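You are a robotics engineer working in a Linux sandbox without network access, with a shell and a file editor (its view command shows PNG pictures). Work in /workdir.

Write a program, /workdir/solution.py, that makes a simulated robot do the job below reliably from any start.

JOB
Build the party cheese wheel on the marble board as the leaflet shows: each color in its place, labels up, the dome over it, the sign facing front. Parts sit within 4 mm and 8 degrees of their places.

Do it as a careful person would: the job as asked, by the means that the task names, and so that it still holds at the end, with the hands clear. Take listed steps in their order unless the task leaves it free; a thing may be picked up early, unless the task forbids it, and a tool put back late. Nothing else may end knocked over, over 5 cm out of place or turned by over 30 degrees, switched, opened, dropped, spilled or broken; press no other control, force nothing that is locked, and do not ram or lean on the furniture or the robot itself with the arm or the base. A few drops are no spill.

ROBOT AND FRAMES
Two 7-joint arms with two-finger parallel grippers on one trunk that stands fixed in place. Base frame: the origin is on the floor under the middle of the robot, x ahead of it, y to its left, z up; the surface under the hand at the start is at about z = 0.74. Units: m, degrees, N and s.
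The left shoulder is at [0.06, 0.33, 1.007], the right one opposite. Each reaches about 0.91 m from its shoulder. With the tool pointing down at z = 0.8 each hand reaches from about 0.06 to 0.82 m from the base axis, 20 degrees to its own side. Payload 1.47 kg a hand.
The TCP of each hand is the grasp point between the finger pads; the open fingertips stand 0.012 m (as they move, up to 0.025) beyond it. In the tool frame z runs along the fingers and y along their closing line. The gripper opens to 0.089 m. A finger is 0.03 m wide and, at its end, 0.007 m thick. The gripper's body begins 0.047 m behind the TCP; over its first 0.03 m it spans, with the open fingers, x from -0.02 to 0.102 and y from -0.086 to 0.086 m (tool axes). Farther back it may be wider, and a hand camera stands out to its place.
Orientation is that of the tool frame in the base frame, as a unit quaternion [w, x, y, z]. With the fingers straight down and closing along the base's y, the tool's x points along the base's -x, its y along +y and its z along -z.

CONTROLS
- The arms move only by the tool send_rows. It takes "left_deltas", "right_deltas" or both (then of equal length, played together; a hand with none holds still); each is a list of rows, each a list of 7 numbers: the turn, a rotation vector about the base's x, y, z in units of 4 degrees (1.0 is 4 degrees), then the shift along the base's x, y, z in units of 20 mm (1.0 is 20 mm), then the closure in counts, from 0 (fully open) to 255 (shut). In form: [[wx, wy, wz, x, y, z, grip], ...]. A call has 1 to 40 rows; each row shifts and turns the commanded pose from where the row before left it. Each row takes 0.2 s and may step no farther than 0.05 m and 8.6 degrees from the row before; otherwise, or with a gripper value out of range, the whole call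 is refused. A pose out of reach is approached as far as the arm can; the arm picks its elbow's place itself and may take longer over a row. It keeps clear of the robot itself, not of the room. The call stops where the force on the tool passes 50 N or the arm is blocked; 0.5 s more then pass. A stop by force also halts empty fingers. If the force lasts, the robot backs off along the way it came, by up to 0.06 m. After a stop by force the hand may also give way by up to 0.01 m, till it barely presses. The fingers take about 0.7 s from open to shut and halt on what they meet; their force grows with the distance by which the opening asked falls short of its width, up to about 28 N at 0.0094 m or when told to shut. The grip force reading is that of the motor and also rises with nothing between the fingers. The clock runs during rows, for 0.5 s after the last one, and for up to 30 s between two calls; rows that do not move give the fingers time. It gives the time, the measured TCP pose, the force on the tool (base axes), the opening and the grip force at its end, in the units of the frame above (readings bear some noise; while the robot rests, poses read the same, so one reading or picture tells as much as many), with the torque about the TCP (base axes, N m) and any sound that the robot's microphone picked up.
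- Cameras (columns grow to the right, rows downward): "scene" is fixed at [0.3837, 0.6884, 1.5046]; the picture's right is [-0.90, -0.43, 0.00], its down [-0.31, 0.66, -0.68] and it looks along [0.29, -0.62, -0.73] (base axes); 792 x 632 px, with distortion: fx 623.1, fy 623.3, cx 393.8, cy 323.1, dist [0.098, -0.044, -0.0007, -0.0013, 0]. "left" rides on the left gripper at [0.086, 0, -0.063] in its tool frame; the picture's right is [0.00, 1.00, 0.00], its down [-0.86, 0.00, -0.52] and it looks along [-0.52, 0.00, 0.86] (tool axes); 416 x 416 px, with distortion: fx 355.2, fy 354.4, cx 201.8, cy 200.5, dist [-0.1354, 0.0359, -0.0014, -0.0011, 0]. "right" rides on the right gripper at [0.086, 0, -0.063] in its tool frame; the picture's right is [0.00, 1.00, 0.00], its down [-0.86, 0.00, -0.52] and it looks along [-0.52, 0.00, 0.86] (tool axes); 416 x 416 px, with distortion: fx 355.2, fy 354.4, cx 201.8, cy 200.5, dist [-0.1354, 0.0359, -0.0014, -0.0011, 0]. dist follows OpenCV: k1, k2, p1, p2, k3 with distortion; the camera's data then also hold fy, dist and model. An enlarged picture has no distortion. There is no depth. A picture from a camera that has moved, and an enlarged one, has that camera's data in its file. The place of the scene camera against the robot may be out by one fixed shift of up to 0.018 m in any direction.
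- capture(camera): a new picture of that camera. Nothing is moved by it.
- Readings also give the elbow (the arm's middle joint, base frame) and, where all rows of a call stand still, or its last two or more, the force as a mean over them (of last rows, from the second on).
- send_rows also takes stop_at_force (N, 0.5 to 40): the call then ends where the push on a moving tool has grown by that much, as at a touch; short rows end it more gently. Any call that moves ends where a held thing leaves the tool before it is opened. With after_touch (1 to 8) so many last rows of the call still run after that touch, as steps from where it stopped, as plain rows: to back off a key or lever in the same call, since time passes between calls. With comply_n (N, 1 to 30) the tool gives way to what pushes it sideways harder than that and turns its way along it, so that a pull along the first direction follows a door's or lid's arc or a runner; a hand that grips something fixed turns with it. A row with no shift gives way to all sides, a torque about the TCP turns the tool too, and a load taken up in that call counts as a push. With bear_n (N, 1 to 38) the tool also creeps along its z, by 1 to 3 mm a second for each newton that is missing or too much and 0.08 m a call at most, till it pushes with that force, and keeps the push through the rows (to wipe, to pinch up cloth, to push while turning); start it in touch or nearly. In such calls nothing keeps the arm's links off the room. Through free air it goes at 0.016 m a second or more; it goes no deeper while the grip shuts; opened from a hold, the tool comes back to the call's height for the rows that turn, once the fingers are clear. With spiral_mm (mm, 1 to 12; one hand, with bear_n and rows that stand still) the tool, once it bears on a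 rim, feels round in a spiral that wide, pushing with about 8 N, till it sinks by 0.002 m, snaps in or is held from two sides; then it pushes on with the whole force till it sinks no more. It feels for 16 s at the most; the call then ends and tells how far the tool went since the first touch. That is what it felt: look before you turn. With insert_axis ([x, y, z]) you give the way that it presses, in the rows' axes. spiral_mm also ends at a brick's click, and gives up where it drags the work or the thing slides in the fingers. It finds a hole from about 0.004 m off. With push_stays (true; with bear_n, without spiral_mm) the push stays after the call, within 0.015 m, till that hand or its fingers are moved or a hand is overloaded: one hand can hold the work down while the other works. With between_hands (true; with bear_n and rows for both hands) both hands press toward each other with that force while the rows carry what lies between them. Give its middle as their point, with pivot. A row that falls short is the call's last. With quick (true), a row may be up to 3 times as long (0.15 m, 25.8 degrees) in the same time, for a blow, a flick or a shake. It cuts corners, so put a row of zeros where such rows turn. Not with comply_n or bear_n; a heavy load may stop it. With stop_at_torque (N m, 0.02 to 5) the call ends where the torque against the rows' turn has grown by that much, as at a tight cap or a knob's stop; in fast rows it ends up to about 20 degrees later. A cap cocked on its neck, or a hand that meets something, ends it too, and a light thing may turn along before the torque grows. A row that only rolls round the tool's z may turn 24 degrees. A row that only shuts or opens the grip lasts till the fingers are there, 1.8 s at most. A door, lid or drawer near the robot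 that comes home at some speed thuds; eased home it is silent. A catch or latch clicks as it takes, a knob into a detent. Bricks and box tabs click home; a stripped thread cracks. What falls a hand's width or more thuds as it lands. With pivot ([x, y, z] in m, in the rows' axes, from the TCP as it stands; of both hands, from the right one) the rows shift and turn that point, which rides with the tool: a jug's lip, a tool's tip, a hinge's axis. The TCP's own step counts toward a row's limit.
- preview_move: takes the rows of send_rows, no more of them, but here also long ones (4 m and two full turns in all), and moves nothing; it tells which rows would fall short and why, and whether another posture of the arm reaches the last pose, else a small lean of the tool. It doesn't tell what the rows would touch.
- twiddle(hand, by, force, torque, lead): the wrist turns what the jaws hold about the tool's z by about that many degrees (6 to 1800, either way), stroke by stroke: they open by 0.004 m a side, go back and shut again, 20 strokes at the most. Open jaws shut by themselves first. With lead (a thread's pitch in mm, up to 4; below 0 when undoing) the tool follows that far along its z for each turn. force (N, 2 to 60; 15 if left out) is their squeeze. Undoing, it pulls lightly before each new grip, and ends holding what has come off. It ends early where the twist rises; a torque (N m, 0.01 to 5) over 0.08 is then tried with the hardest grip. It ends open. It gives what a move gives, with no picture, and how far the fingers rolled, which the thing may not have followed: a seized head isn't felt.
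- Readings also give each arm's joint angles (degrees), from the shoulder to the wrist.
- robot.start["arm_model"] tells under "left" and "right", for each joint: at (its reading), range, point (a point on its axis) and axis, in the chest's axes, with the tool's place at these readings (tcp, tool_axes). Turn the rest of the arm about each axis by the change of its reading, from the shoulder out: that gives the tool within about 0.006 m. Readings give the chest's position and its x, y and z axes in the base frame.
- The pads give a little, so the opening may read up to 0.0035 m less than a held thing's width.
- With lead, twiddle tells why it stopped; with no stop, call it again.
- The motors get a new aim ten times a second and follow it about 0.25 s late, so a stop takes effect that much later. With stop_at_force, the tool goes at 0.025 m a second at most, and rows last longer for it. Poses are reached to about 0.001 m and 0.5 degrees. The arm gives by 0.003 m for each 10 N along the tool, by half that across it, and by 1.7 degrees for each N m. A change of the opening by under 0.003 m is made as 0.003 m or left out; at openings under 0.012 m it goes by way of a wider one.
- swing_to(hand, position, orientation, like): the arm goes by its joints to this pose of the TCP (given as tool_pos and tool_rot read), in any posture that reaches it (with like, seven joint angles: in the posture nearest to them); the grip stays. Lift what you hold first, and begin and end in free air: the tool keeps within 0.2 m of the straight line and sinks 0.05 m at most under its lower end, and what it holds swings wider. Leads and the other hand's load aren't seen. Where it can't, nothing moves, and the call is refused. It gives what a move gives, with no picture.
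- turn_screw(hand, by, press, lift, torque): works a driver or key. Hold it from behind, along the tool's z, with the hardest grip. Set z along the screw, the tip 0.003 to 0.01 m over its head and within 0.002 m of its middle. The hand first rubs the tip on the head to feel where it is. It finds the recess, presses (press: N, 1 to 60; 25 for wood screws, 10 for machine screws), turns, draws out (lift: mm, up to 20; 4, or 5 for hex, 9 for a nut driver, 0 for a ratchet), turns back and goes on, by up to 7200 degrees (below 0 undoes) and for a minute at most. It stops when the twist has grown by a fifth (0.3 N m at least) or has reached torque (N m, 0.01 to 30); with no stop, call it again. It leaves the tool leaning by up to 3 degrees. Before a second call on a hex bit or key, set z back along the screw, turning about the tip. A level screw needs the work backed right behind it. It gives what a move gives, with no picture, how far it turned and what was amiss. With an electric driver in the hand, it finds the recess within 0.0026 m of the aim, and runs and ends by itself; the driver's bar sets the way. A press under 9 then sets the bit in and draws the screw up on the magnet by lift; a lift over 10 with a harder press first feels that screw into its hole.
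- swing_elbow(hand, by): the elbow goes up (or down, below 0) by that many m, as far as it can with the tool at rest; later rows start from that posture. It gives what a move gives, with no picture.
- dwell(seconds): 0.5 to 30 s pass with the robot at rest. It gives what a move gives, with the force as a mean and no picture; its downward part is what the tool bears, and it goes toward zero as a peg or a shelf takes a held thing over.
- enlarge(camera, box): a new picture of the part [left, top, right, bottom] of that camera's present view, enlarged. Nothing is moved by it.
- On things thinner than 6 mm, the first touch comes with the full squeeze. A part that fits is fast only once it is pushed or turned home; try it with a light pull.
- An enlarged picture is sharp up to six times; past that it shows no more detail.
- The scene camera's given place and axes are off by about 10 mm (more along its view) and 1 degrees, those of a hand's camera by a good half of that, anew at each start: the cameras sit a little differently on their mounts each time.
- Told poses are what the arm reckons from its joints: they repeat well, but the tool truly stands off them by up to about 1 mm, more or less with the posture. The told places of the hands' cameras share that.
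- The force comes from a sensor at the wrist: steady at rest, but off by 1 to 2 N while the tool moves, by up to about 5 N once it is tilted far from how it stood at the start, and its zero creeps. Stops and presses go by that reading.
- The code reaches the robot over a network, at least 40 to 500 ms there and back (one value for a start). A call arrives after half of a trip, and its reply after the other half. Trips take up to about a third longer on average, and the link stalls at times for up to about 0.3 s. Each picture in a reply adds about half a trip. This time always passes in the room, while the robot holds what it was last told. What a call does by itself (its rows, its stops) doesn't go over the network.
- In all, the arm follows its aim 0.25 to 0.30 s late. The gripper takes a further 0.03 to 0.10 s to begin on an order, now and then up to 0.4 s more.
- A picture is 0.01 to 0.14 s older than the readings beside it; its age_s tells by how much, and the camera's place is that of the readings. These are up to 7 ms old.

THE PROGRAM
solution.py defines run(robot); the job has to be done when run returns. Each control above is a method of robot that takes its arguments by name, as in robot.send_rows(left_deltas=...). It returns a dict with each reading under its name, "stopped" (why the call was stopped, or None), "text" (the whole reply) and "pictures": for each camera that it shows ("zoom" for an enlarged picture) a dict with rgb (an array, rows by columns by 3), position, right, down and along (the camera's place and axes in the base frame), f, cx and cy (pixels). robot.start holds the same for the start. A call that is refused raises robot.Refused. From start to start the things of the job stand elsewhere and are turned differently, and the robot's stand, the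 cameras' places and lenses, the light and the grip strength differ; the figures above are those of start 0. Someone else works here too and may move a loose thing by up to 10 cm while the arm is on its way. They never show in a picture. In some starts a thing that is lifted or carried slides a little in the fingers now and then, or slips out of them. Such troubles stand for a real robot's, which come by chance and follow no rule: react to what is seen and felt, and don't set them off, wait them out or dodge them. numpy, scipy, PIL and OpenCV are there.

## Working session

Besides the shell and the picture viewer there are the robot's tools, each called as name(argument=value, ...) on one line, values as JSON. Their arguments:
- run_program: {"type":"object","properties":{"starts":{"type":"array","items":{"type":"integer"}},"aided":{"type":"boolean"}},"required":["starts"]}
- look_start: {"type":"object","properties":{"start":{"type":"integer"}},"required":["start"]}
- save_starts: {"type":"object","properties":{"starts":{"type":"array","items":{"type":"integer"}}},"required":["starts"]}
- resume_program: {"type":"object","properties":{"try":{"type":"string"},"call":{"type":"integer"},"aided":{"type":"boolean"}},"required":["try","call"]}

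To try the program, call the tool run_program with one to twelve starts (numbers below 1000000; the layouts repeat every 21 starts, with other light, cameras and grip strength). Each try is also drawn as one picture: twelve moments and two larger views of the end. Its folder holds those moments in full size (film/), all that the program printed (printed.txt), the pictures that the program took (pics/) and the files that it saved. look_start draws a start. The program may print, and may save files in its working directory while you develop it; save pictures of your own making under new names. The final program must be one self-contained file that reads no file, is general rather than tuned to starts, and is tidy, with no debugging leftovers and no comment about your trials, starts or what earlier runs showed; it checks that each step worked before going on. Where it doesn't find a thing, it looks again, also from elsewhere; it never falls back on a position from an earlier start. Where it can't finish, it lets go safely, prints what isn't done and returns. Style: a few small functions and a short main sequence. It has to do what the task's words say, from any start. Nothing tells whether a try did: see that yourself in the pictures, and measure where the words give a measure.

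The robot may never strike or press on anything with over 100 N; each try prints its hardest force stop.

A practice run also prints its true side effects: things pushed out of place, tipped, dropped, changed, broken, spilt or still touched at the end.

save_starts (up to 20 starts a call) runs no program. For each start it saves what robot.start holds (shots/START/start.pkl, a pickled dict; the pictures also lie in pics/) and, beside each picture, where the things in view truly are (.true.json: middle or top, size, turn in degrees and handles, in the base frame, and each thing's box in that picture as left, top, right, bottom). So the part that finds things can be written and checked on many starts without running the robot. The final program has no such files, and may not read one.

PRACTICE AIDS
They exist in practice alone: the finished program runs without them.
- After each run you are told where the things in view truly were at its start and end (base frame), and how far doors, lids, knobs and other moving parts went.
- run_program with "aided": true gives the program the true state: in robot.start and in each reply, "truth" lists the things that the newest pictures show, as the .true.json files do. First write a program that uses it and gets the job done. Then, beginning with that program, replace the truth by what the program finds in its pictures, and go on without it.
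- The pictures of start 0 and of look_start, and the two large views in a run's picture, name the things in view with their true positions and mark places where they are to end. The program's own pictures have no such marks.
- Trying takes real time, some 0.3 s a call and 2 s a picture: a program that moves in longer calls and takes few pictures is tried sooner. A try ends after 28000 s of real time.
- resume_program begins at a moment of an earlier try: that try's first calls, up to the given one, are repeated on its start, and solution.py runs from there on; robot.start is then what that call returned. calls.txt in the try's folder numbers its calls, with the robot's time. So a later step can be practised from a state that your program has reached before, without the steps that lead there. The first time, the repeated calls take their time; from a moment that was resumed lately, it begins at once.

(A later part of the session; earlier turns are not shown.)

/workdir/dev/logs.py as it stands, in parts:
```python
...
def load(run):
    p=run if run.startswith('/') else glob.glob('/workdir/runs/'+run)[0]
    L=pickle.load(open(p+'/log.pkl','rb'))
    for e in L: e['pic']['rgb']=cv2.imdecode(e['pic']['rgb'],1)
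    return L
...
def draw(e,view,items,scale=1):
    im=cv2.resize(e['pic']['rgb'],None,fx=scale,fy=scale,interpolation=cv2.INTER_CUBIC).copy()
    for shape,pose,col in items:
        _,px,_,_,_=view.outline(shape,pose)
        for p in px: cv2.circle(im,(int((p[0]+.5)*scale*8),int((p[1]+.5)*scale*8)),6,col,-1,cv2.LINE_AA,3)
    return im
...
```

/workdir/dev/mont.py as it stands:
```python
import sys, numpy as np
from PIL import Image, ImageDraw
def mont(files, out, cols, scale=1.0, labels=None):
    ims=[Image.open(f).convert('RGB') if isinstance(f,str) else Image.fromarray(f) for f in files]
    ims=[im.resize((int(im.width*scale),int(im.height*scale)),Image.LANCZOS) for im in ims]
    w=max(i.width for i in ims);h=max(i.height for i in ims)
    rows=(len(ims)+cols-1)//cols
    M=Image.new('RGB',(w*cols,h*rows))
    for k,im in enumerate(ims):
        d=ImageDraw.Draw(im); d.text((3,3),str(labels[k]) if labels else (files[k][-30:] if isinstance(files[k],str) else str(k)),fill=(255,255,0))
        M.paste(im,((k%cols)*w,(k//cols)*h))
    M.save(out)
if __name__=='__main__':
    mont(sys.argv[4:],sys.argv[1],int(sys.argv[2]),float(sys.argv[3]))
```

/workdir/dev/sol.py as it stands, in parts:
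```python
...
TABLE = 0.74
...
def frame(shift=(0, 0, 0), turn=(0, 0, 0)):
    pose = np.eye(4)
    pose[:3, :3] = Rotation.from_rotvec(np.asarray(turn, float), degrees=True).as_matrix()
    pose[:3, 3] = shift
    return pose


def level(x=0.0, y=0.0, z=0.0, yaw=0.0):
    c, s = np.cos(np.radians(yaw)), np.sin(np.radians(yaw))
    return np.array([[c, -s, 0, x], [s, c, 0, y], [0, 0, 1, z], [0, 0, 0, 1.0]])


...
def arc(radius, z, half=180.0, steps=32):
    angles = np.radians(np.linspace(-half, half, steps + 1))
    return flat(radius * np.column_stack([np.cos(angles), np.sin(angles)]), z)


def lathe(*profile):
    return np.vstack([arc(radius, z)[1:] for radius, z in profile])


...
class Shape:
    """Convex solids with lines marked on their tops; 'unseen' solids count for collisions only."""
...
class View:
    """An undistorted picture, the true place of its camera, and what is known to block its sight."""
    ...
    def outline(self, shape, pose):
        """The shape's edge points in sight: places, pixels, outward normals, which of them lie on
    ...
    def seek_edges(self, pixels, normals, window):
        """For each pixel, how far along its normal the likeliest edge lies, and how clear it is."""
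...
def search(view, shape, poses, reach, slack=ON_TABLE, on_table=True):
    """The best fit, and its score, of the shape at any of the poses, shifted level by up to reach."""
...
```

View /workdir/dev/m1.png

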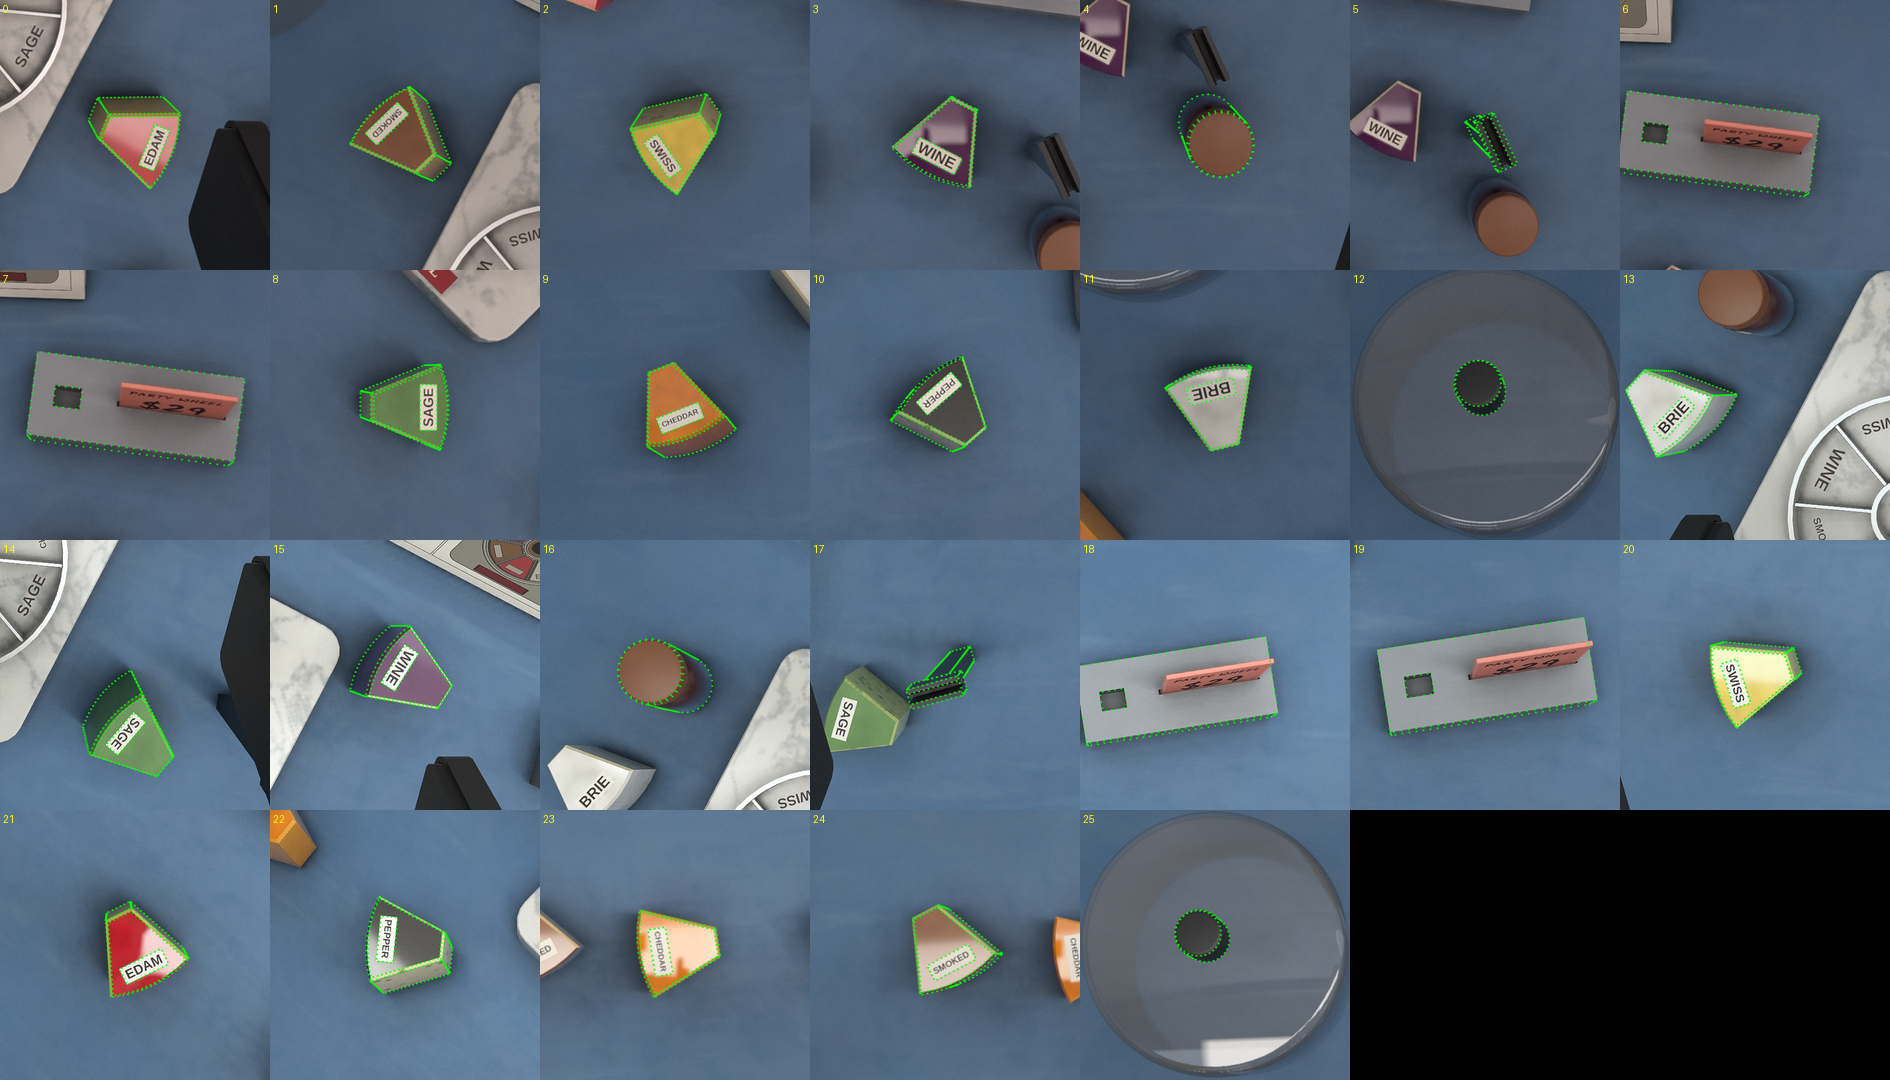

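```bash
cd /workdir/dev && cat > o2.py <<'EOF'
from logs import *
cal=np.load('cal3b.npy'); print(cal)
ims=[];lab=[]
for r in ('006','008'):
    L=pickle.load(open(glob.glob(f'/workdir/runs/{r}*')[0]+'/log.pkl','rb'))
    for k,e in enumerate(L):
        if any(w in e['tag'] for w in('dome','knob')) or e['hand']=='left':
            ims.append(e['pic']['rgb']);lab.append(f"{r} {k} {e['tag']} {e['hand']}")
mont(ims,'m1.png',4,1.1,lab)
EOF
python3 o2.py
```

```text
[-0.00207172  0.00661006 -0.00706889 -0.00201707  0.00015366 -0.0037244
 -0.        ]
```

View /workdir/dev/m1.png

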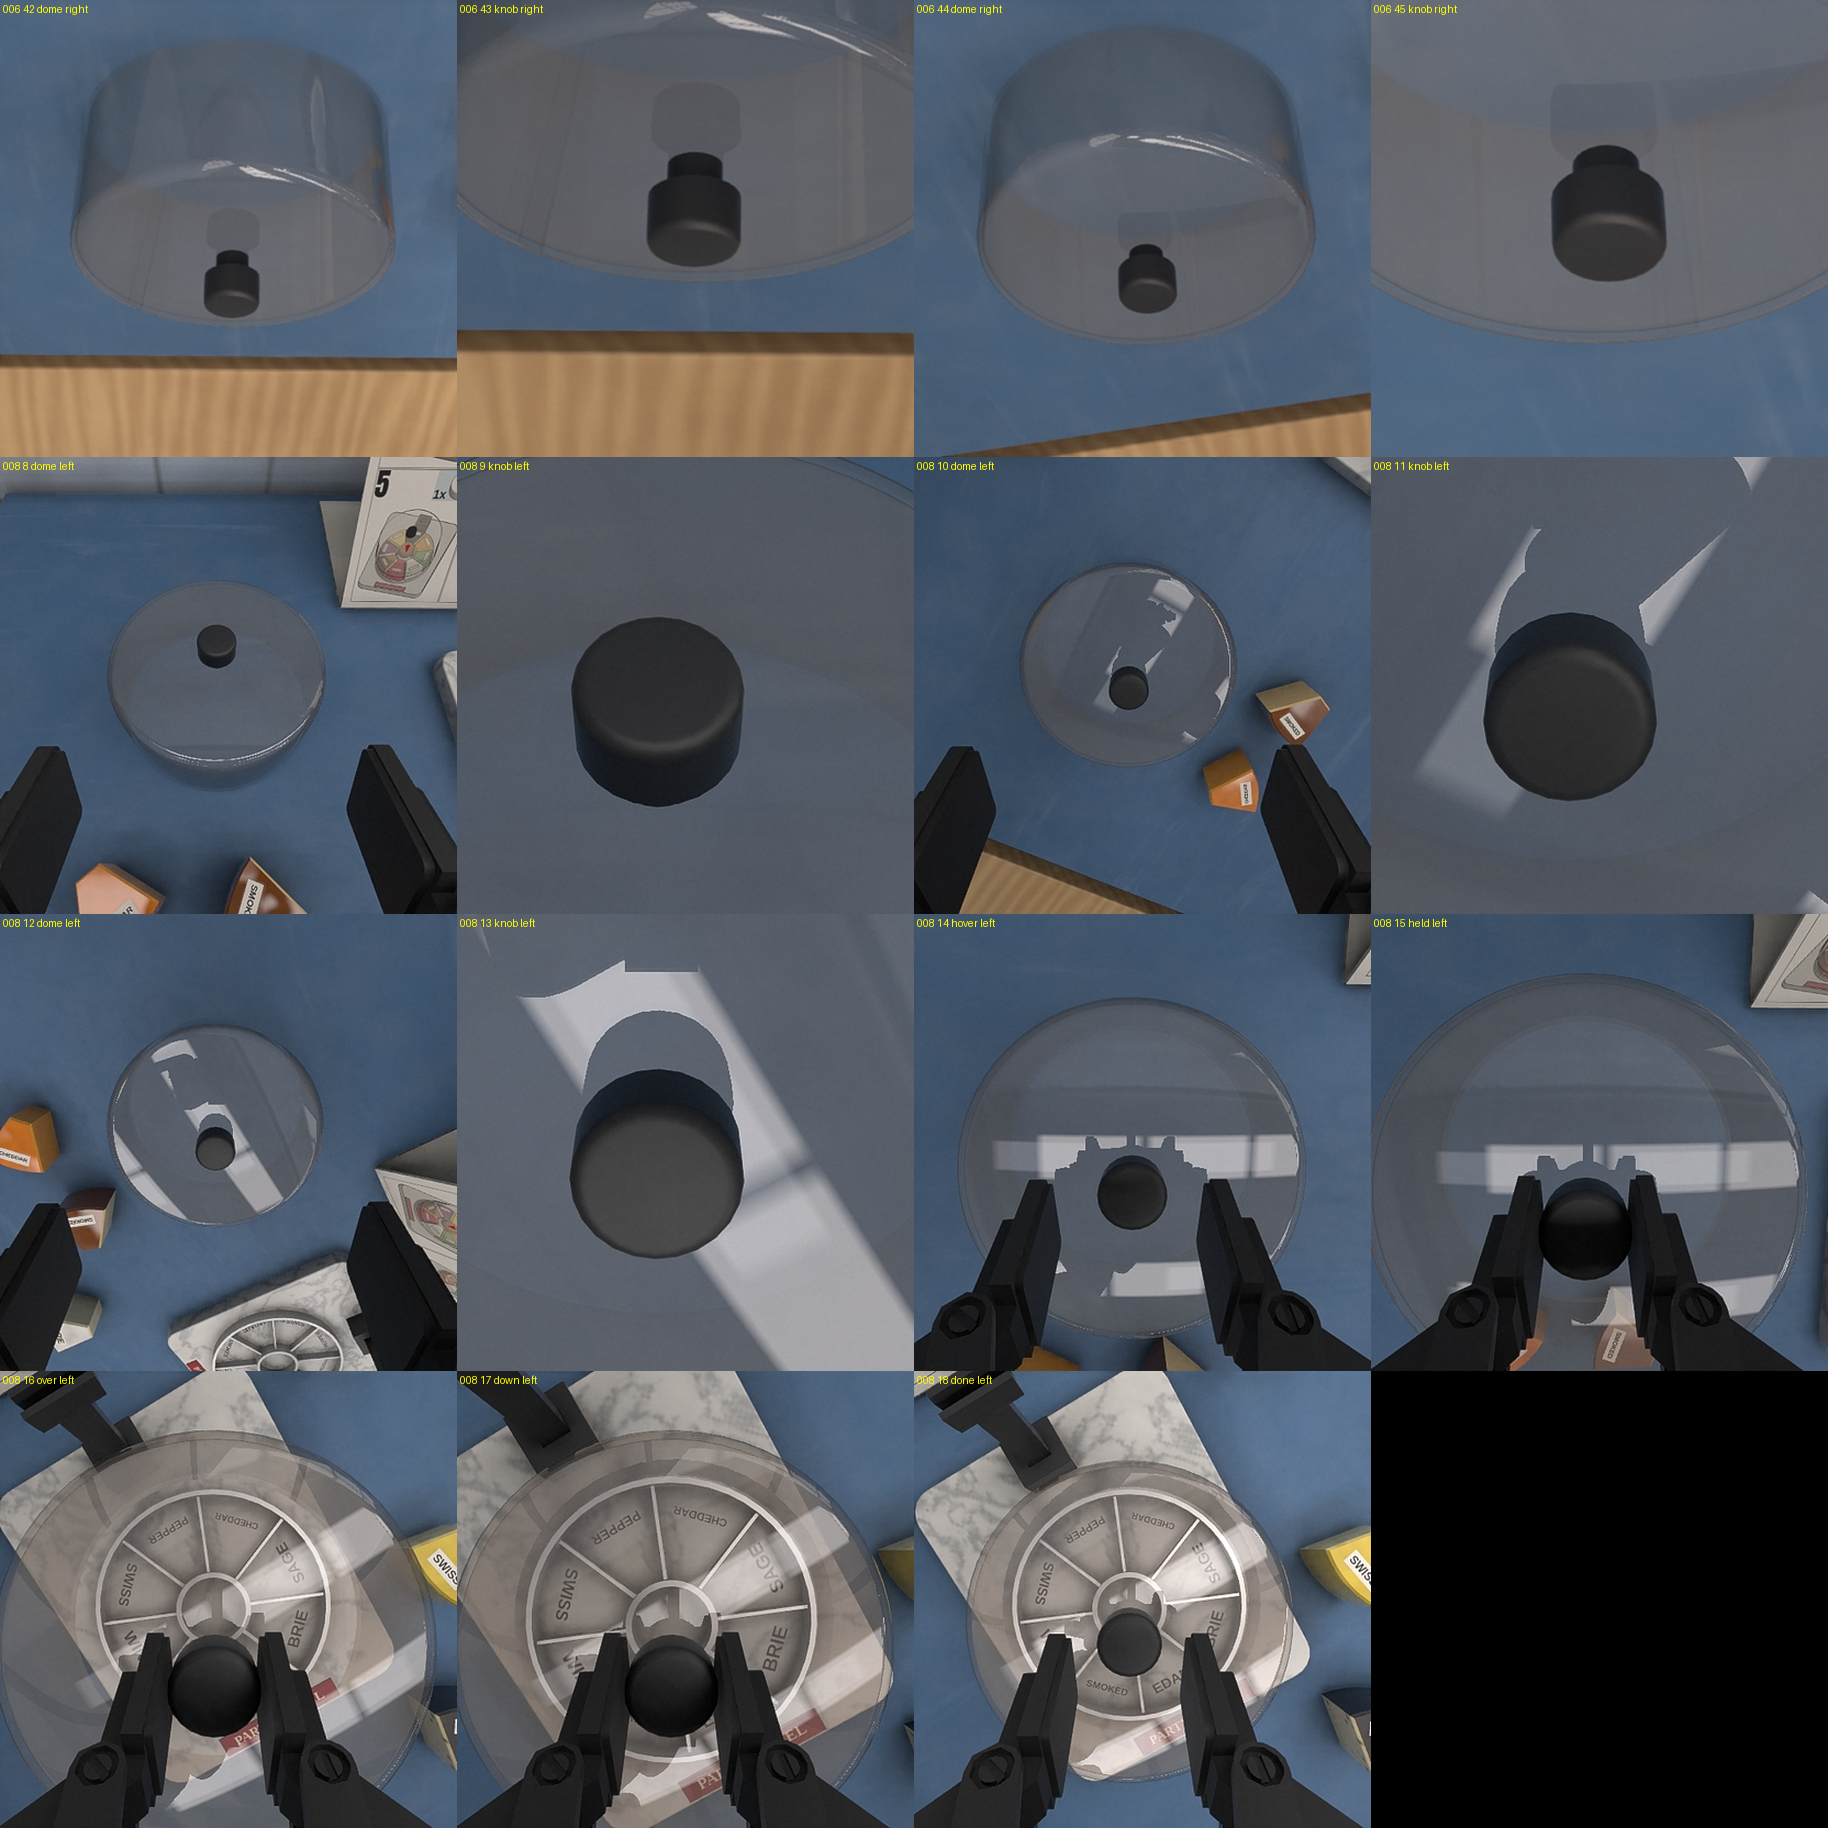

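```bash
cd /workdir/dev && cat > o3.py <<'EOF'
from logs import *
cal=np.load('cal3b.npy'); M=frame(cal[:3],np.degrees(cal[3:6]))
L=pickle.load(open(glob.glob(f'/workdir/runs/006*')[0]+'/log.pkl','rb'))
E=[L[k] for k in (42,43,44,45)]
V=[View(e['pic'],M,[]) for e in E]
import json
t=[t for t in json.load(open(glob.glob('/workdir/shots/3/pics/*scene*true*')[0]))['things'] if 'dome' in t['name']][0];print(t)
def shape(p):
    r,zs,zt,ri,k0,k1,kr,c,c0=p
    glass=np.vstack([arc(a,b,steps=48)[1:] for a,b in ((r,0),(r,zs),(r-0.29*(r-ri),zs+0.71*(zt-zs)),(ri,zt))])
    knob=lathe((kr-c0,k0),(kr,k0+c0),(kr,k1-c),(kr-.29*c,k1-.29*c),(kr-c,k1))
    return Shape([glass],pitch=.005),Shape([knob],pitch=.002)
from scipy.optimize import minimize
def cost(x,w):
    x=x/1000
    g,k=shape(x[2:]);pose=level(x[0],x[1],TABLE);tot=0
    for i,v in enumerate(V):
        for s in ((g,k) if i%2==0 else (k,)):
            p,px,n,rim,_=v.outline(s,pose)
            o,c=v.seek_edges(px[rim],n[rim],w)
            tot+=(np.log1p((o/0.7)**2)).mean()
    return tot
x=np.array([t['centre'][0],t['centre'][1],.0895,.074,.081,.083,.089,.109,.015,.003,.002])*1000
for w in (6,3):
  best=cost(x,w)
  for step in (1,.5,.25):
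    for it in range(3):
      for i in range(len(x)):
        for sg in (1,-1):
            y=x.copy();y[i]+=sg*step
            try:c=cost(y,w)
            except Exception: continue
            if c<best: best,x=c,y
  print(best,x)
g,k=shape(x[2:]/1000);pose=level(x[0]/1000,x[1]/1000,TABLE)
mont([draw(e,v,[(g,pose,(0,255,0)),(k,pose,(255,255,0))],2) for e,v in zip(E,V)],'m1.png',2,.8)
EOF
python3 o3.py
```

```text
{'name': 'cheese dome', 'centre': [0.7, 0.337, 0.794], 'size': [0.179, 0.179, 0.109], 'yaw': -91.0, 'tilt': 0, 'foot_top_z': [0.74, 0.849], 'box': [214, 183, 316, 271]}
11.741231706555208 [701.25 338.25  89.25  73.25  80.25  82.25  89.75 109.25  15.     3.75
   3.  ]
6.184705023582409 [703.25 335.25  91.25  71.75  78.75  84.25  90.   109.75  15.     5.75
   3.  ]
```

View /workdir/dev/m1.png

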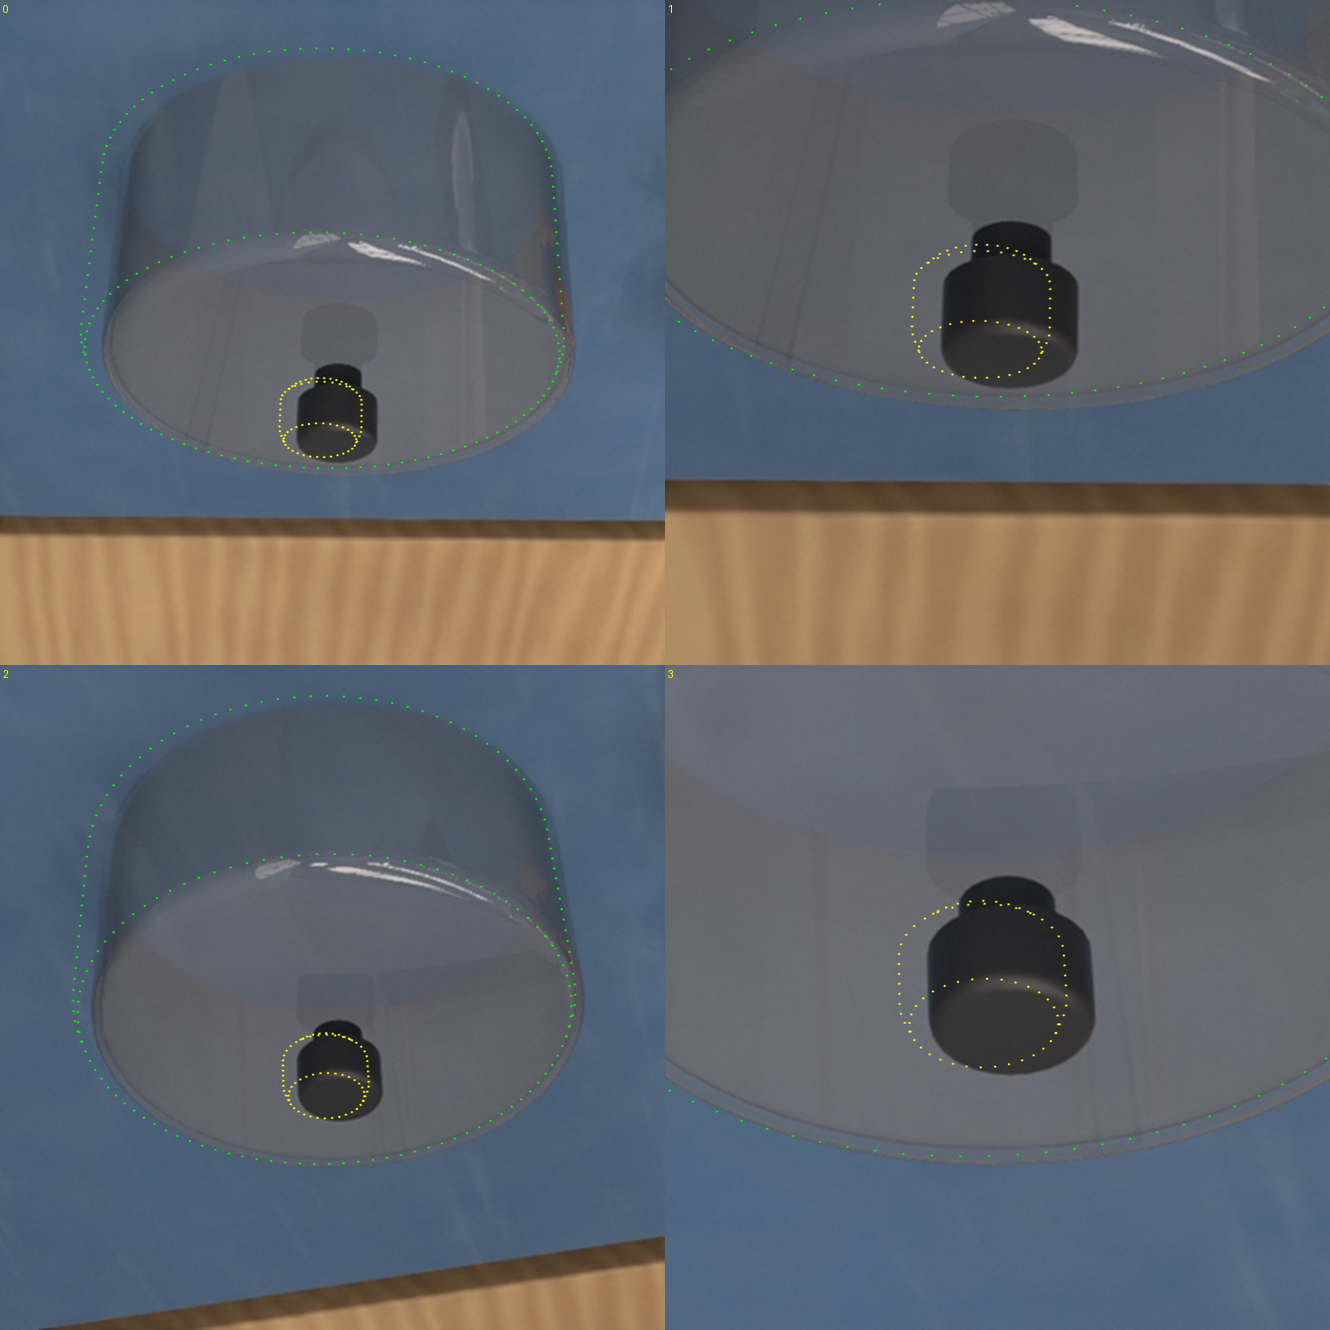

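```bash
cd /workdir/dev && cat > o3.py <<'EOF'
from logs import *
cal=np.load('cal3b.npy'); M=frame(cal[:3],np.degrees(cal[3:6]))
L=pickle.load(open(glob.glob(f'/workdir/runs/006*')[0]+'/log.pkl','rb'))
E=[L[k] for k in (42,43,44,45)]
V=[View(e['pic'],M,[]) for e in E]
def shape(p):
    r,zs,zt,ri,k0,k1,kr,c,c0,sr=p
    glass=np.vstack([arc(a,b,steps=48)[1:] for a,b in ((r,0),(r,zs),(r-0.29*(r-ri),zs+0.71*(zt-zs)),(ri,zt))])
    knob=lathe((kr-c0,k0),(kr,k0+c0),(kr,k1-c),(kr-.29*c,k1-.29*c),(kr-c,k1))
    return Shape([glass],pitch=.005),Shape([knob,lathe((sr,zt),(sr,k0))],pitch=.002)
x=np.array([.0895,.074,.081,.083,.089,.109,.015,.003,.002,.009])*1000
P=[level(.7,.337,TABLE)]*2
def cost(x,w):
    g,k=shape(x/1000);tot=0
    for i,v in enumerate(V):
        for s in ((g,k) if i%2==0 else (k,)):
            p,px,n,rim,_=v.outline(s,P[i//2])
            o,c=v.seek_edges(px[rim],n[rim],w)
            tot+=(np.log1p((o/0.7)**2)).mean()
    return tot
for w in (6,4,3):
  g,k=shape(x/1000)
  for j in (0,1):
    P[j]=search(V[2*j+1],k,[P[j]],.012,(.02,.02,.0002,.1,.1,.1),False)[1]
  best=cost(x,w)
  for step in (1,.5,.25):
    for it in range(2):
      for i in range(len(x)):
        for sg in (1,-1):
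            y=x.copy();y[i]+=sg*step
            try:c=cost(y,w)
            except Exception: continue
            if c<best: best,x=c,y
  print(best,x,P[0][:3,3],P[1][:3,3])
g,k=shape(x/1000)
mont([draw(e,v,[(g,P[i//2],(0,255,0)),(k,P[i//2],(255,255,0))],2) for i,(e,v) in enumerate(zip(E,V))],'m1.png',2,.6)
EOF
python3 o3.py
```

```text
1.816349802995256 [ 90.    72.25  81.    83.    90.75 109.    15.     3.25   1.5    9.  ] [0.69693165 0.33944819 0.7399047 ] [0.69868043 0.33840549 0.73991302]
1.6037005894576486 [ 89.75  72.25  81.    83.25  90.75 109.    15.     3.25   1.5    8.75] [0.69694521 0.33945339 0.73988188] [0.69866911 0.33831586 0.73990768]
1.4406964358665841 [ 89.75  72.75  81.    83.25  91.   109.    15.     3.     1.25   8.75] [0.69696841 0.33930208 0.73989949] [0.69865395 0.33819655 0.73994046]
```

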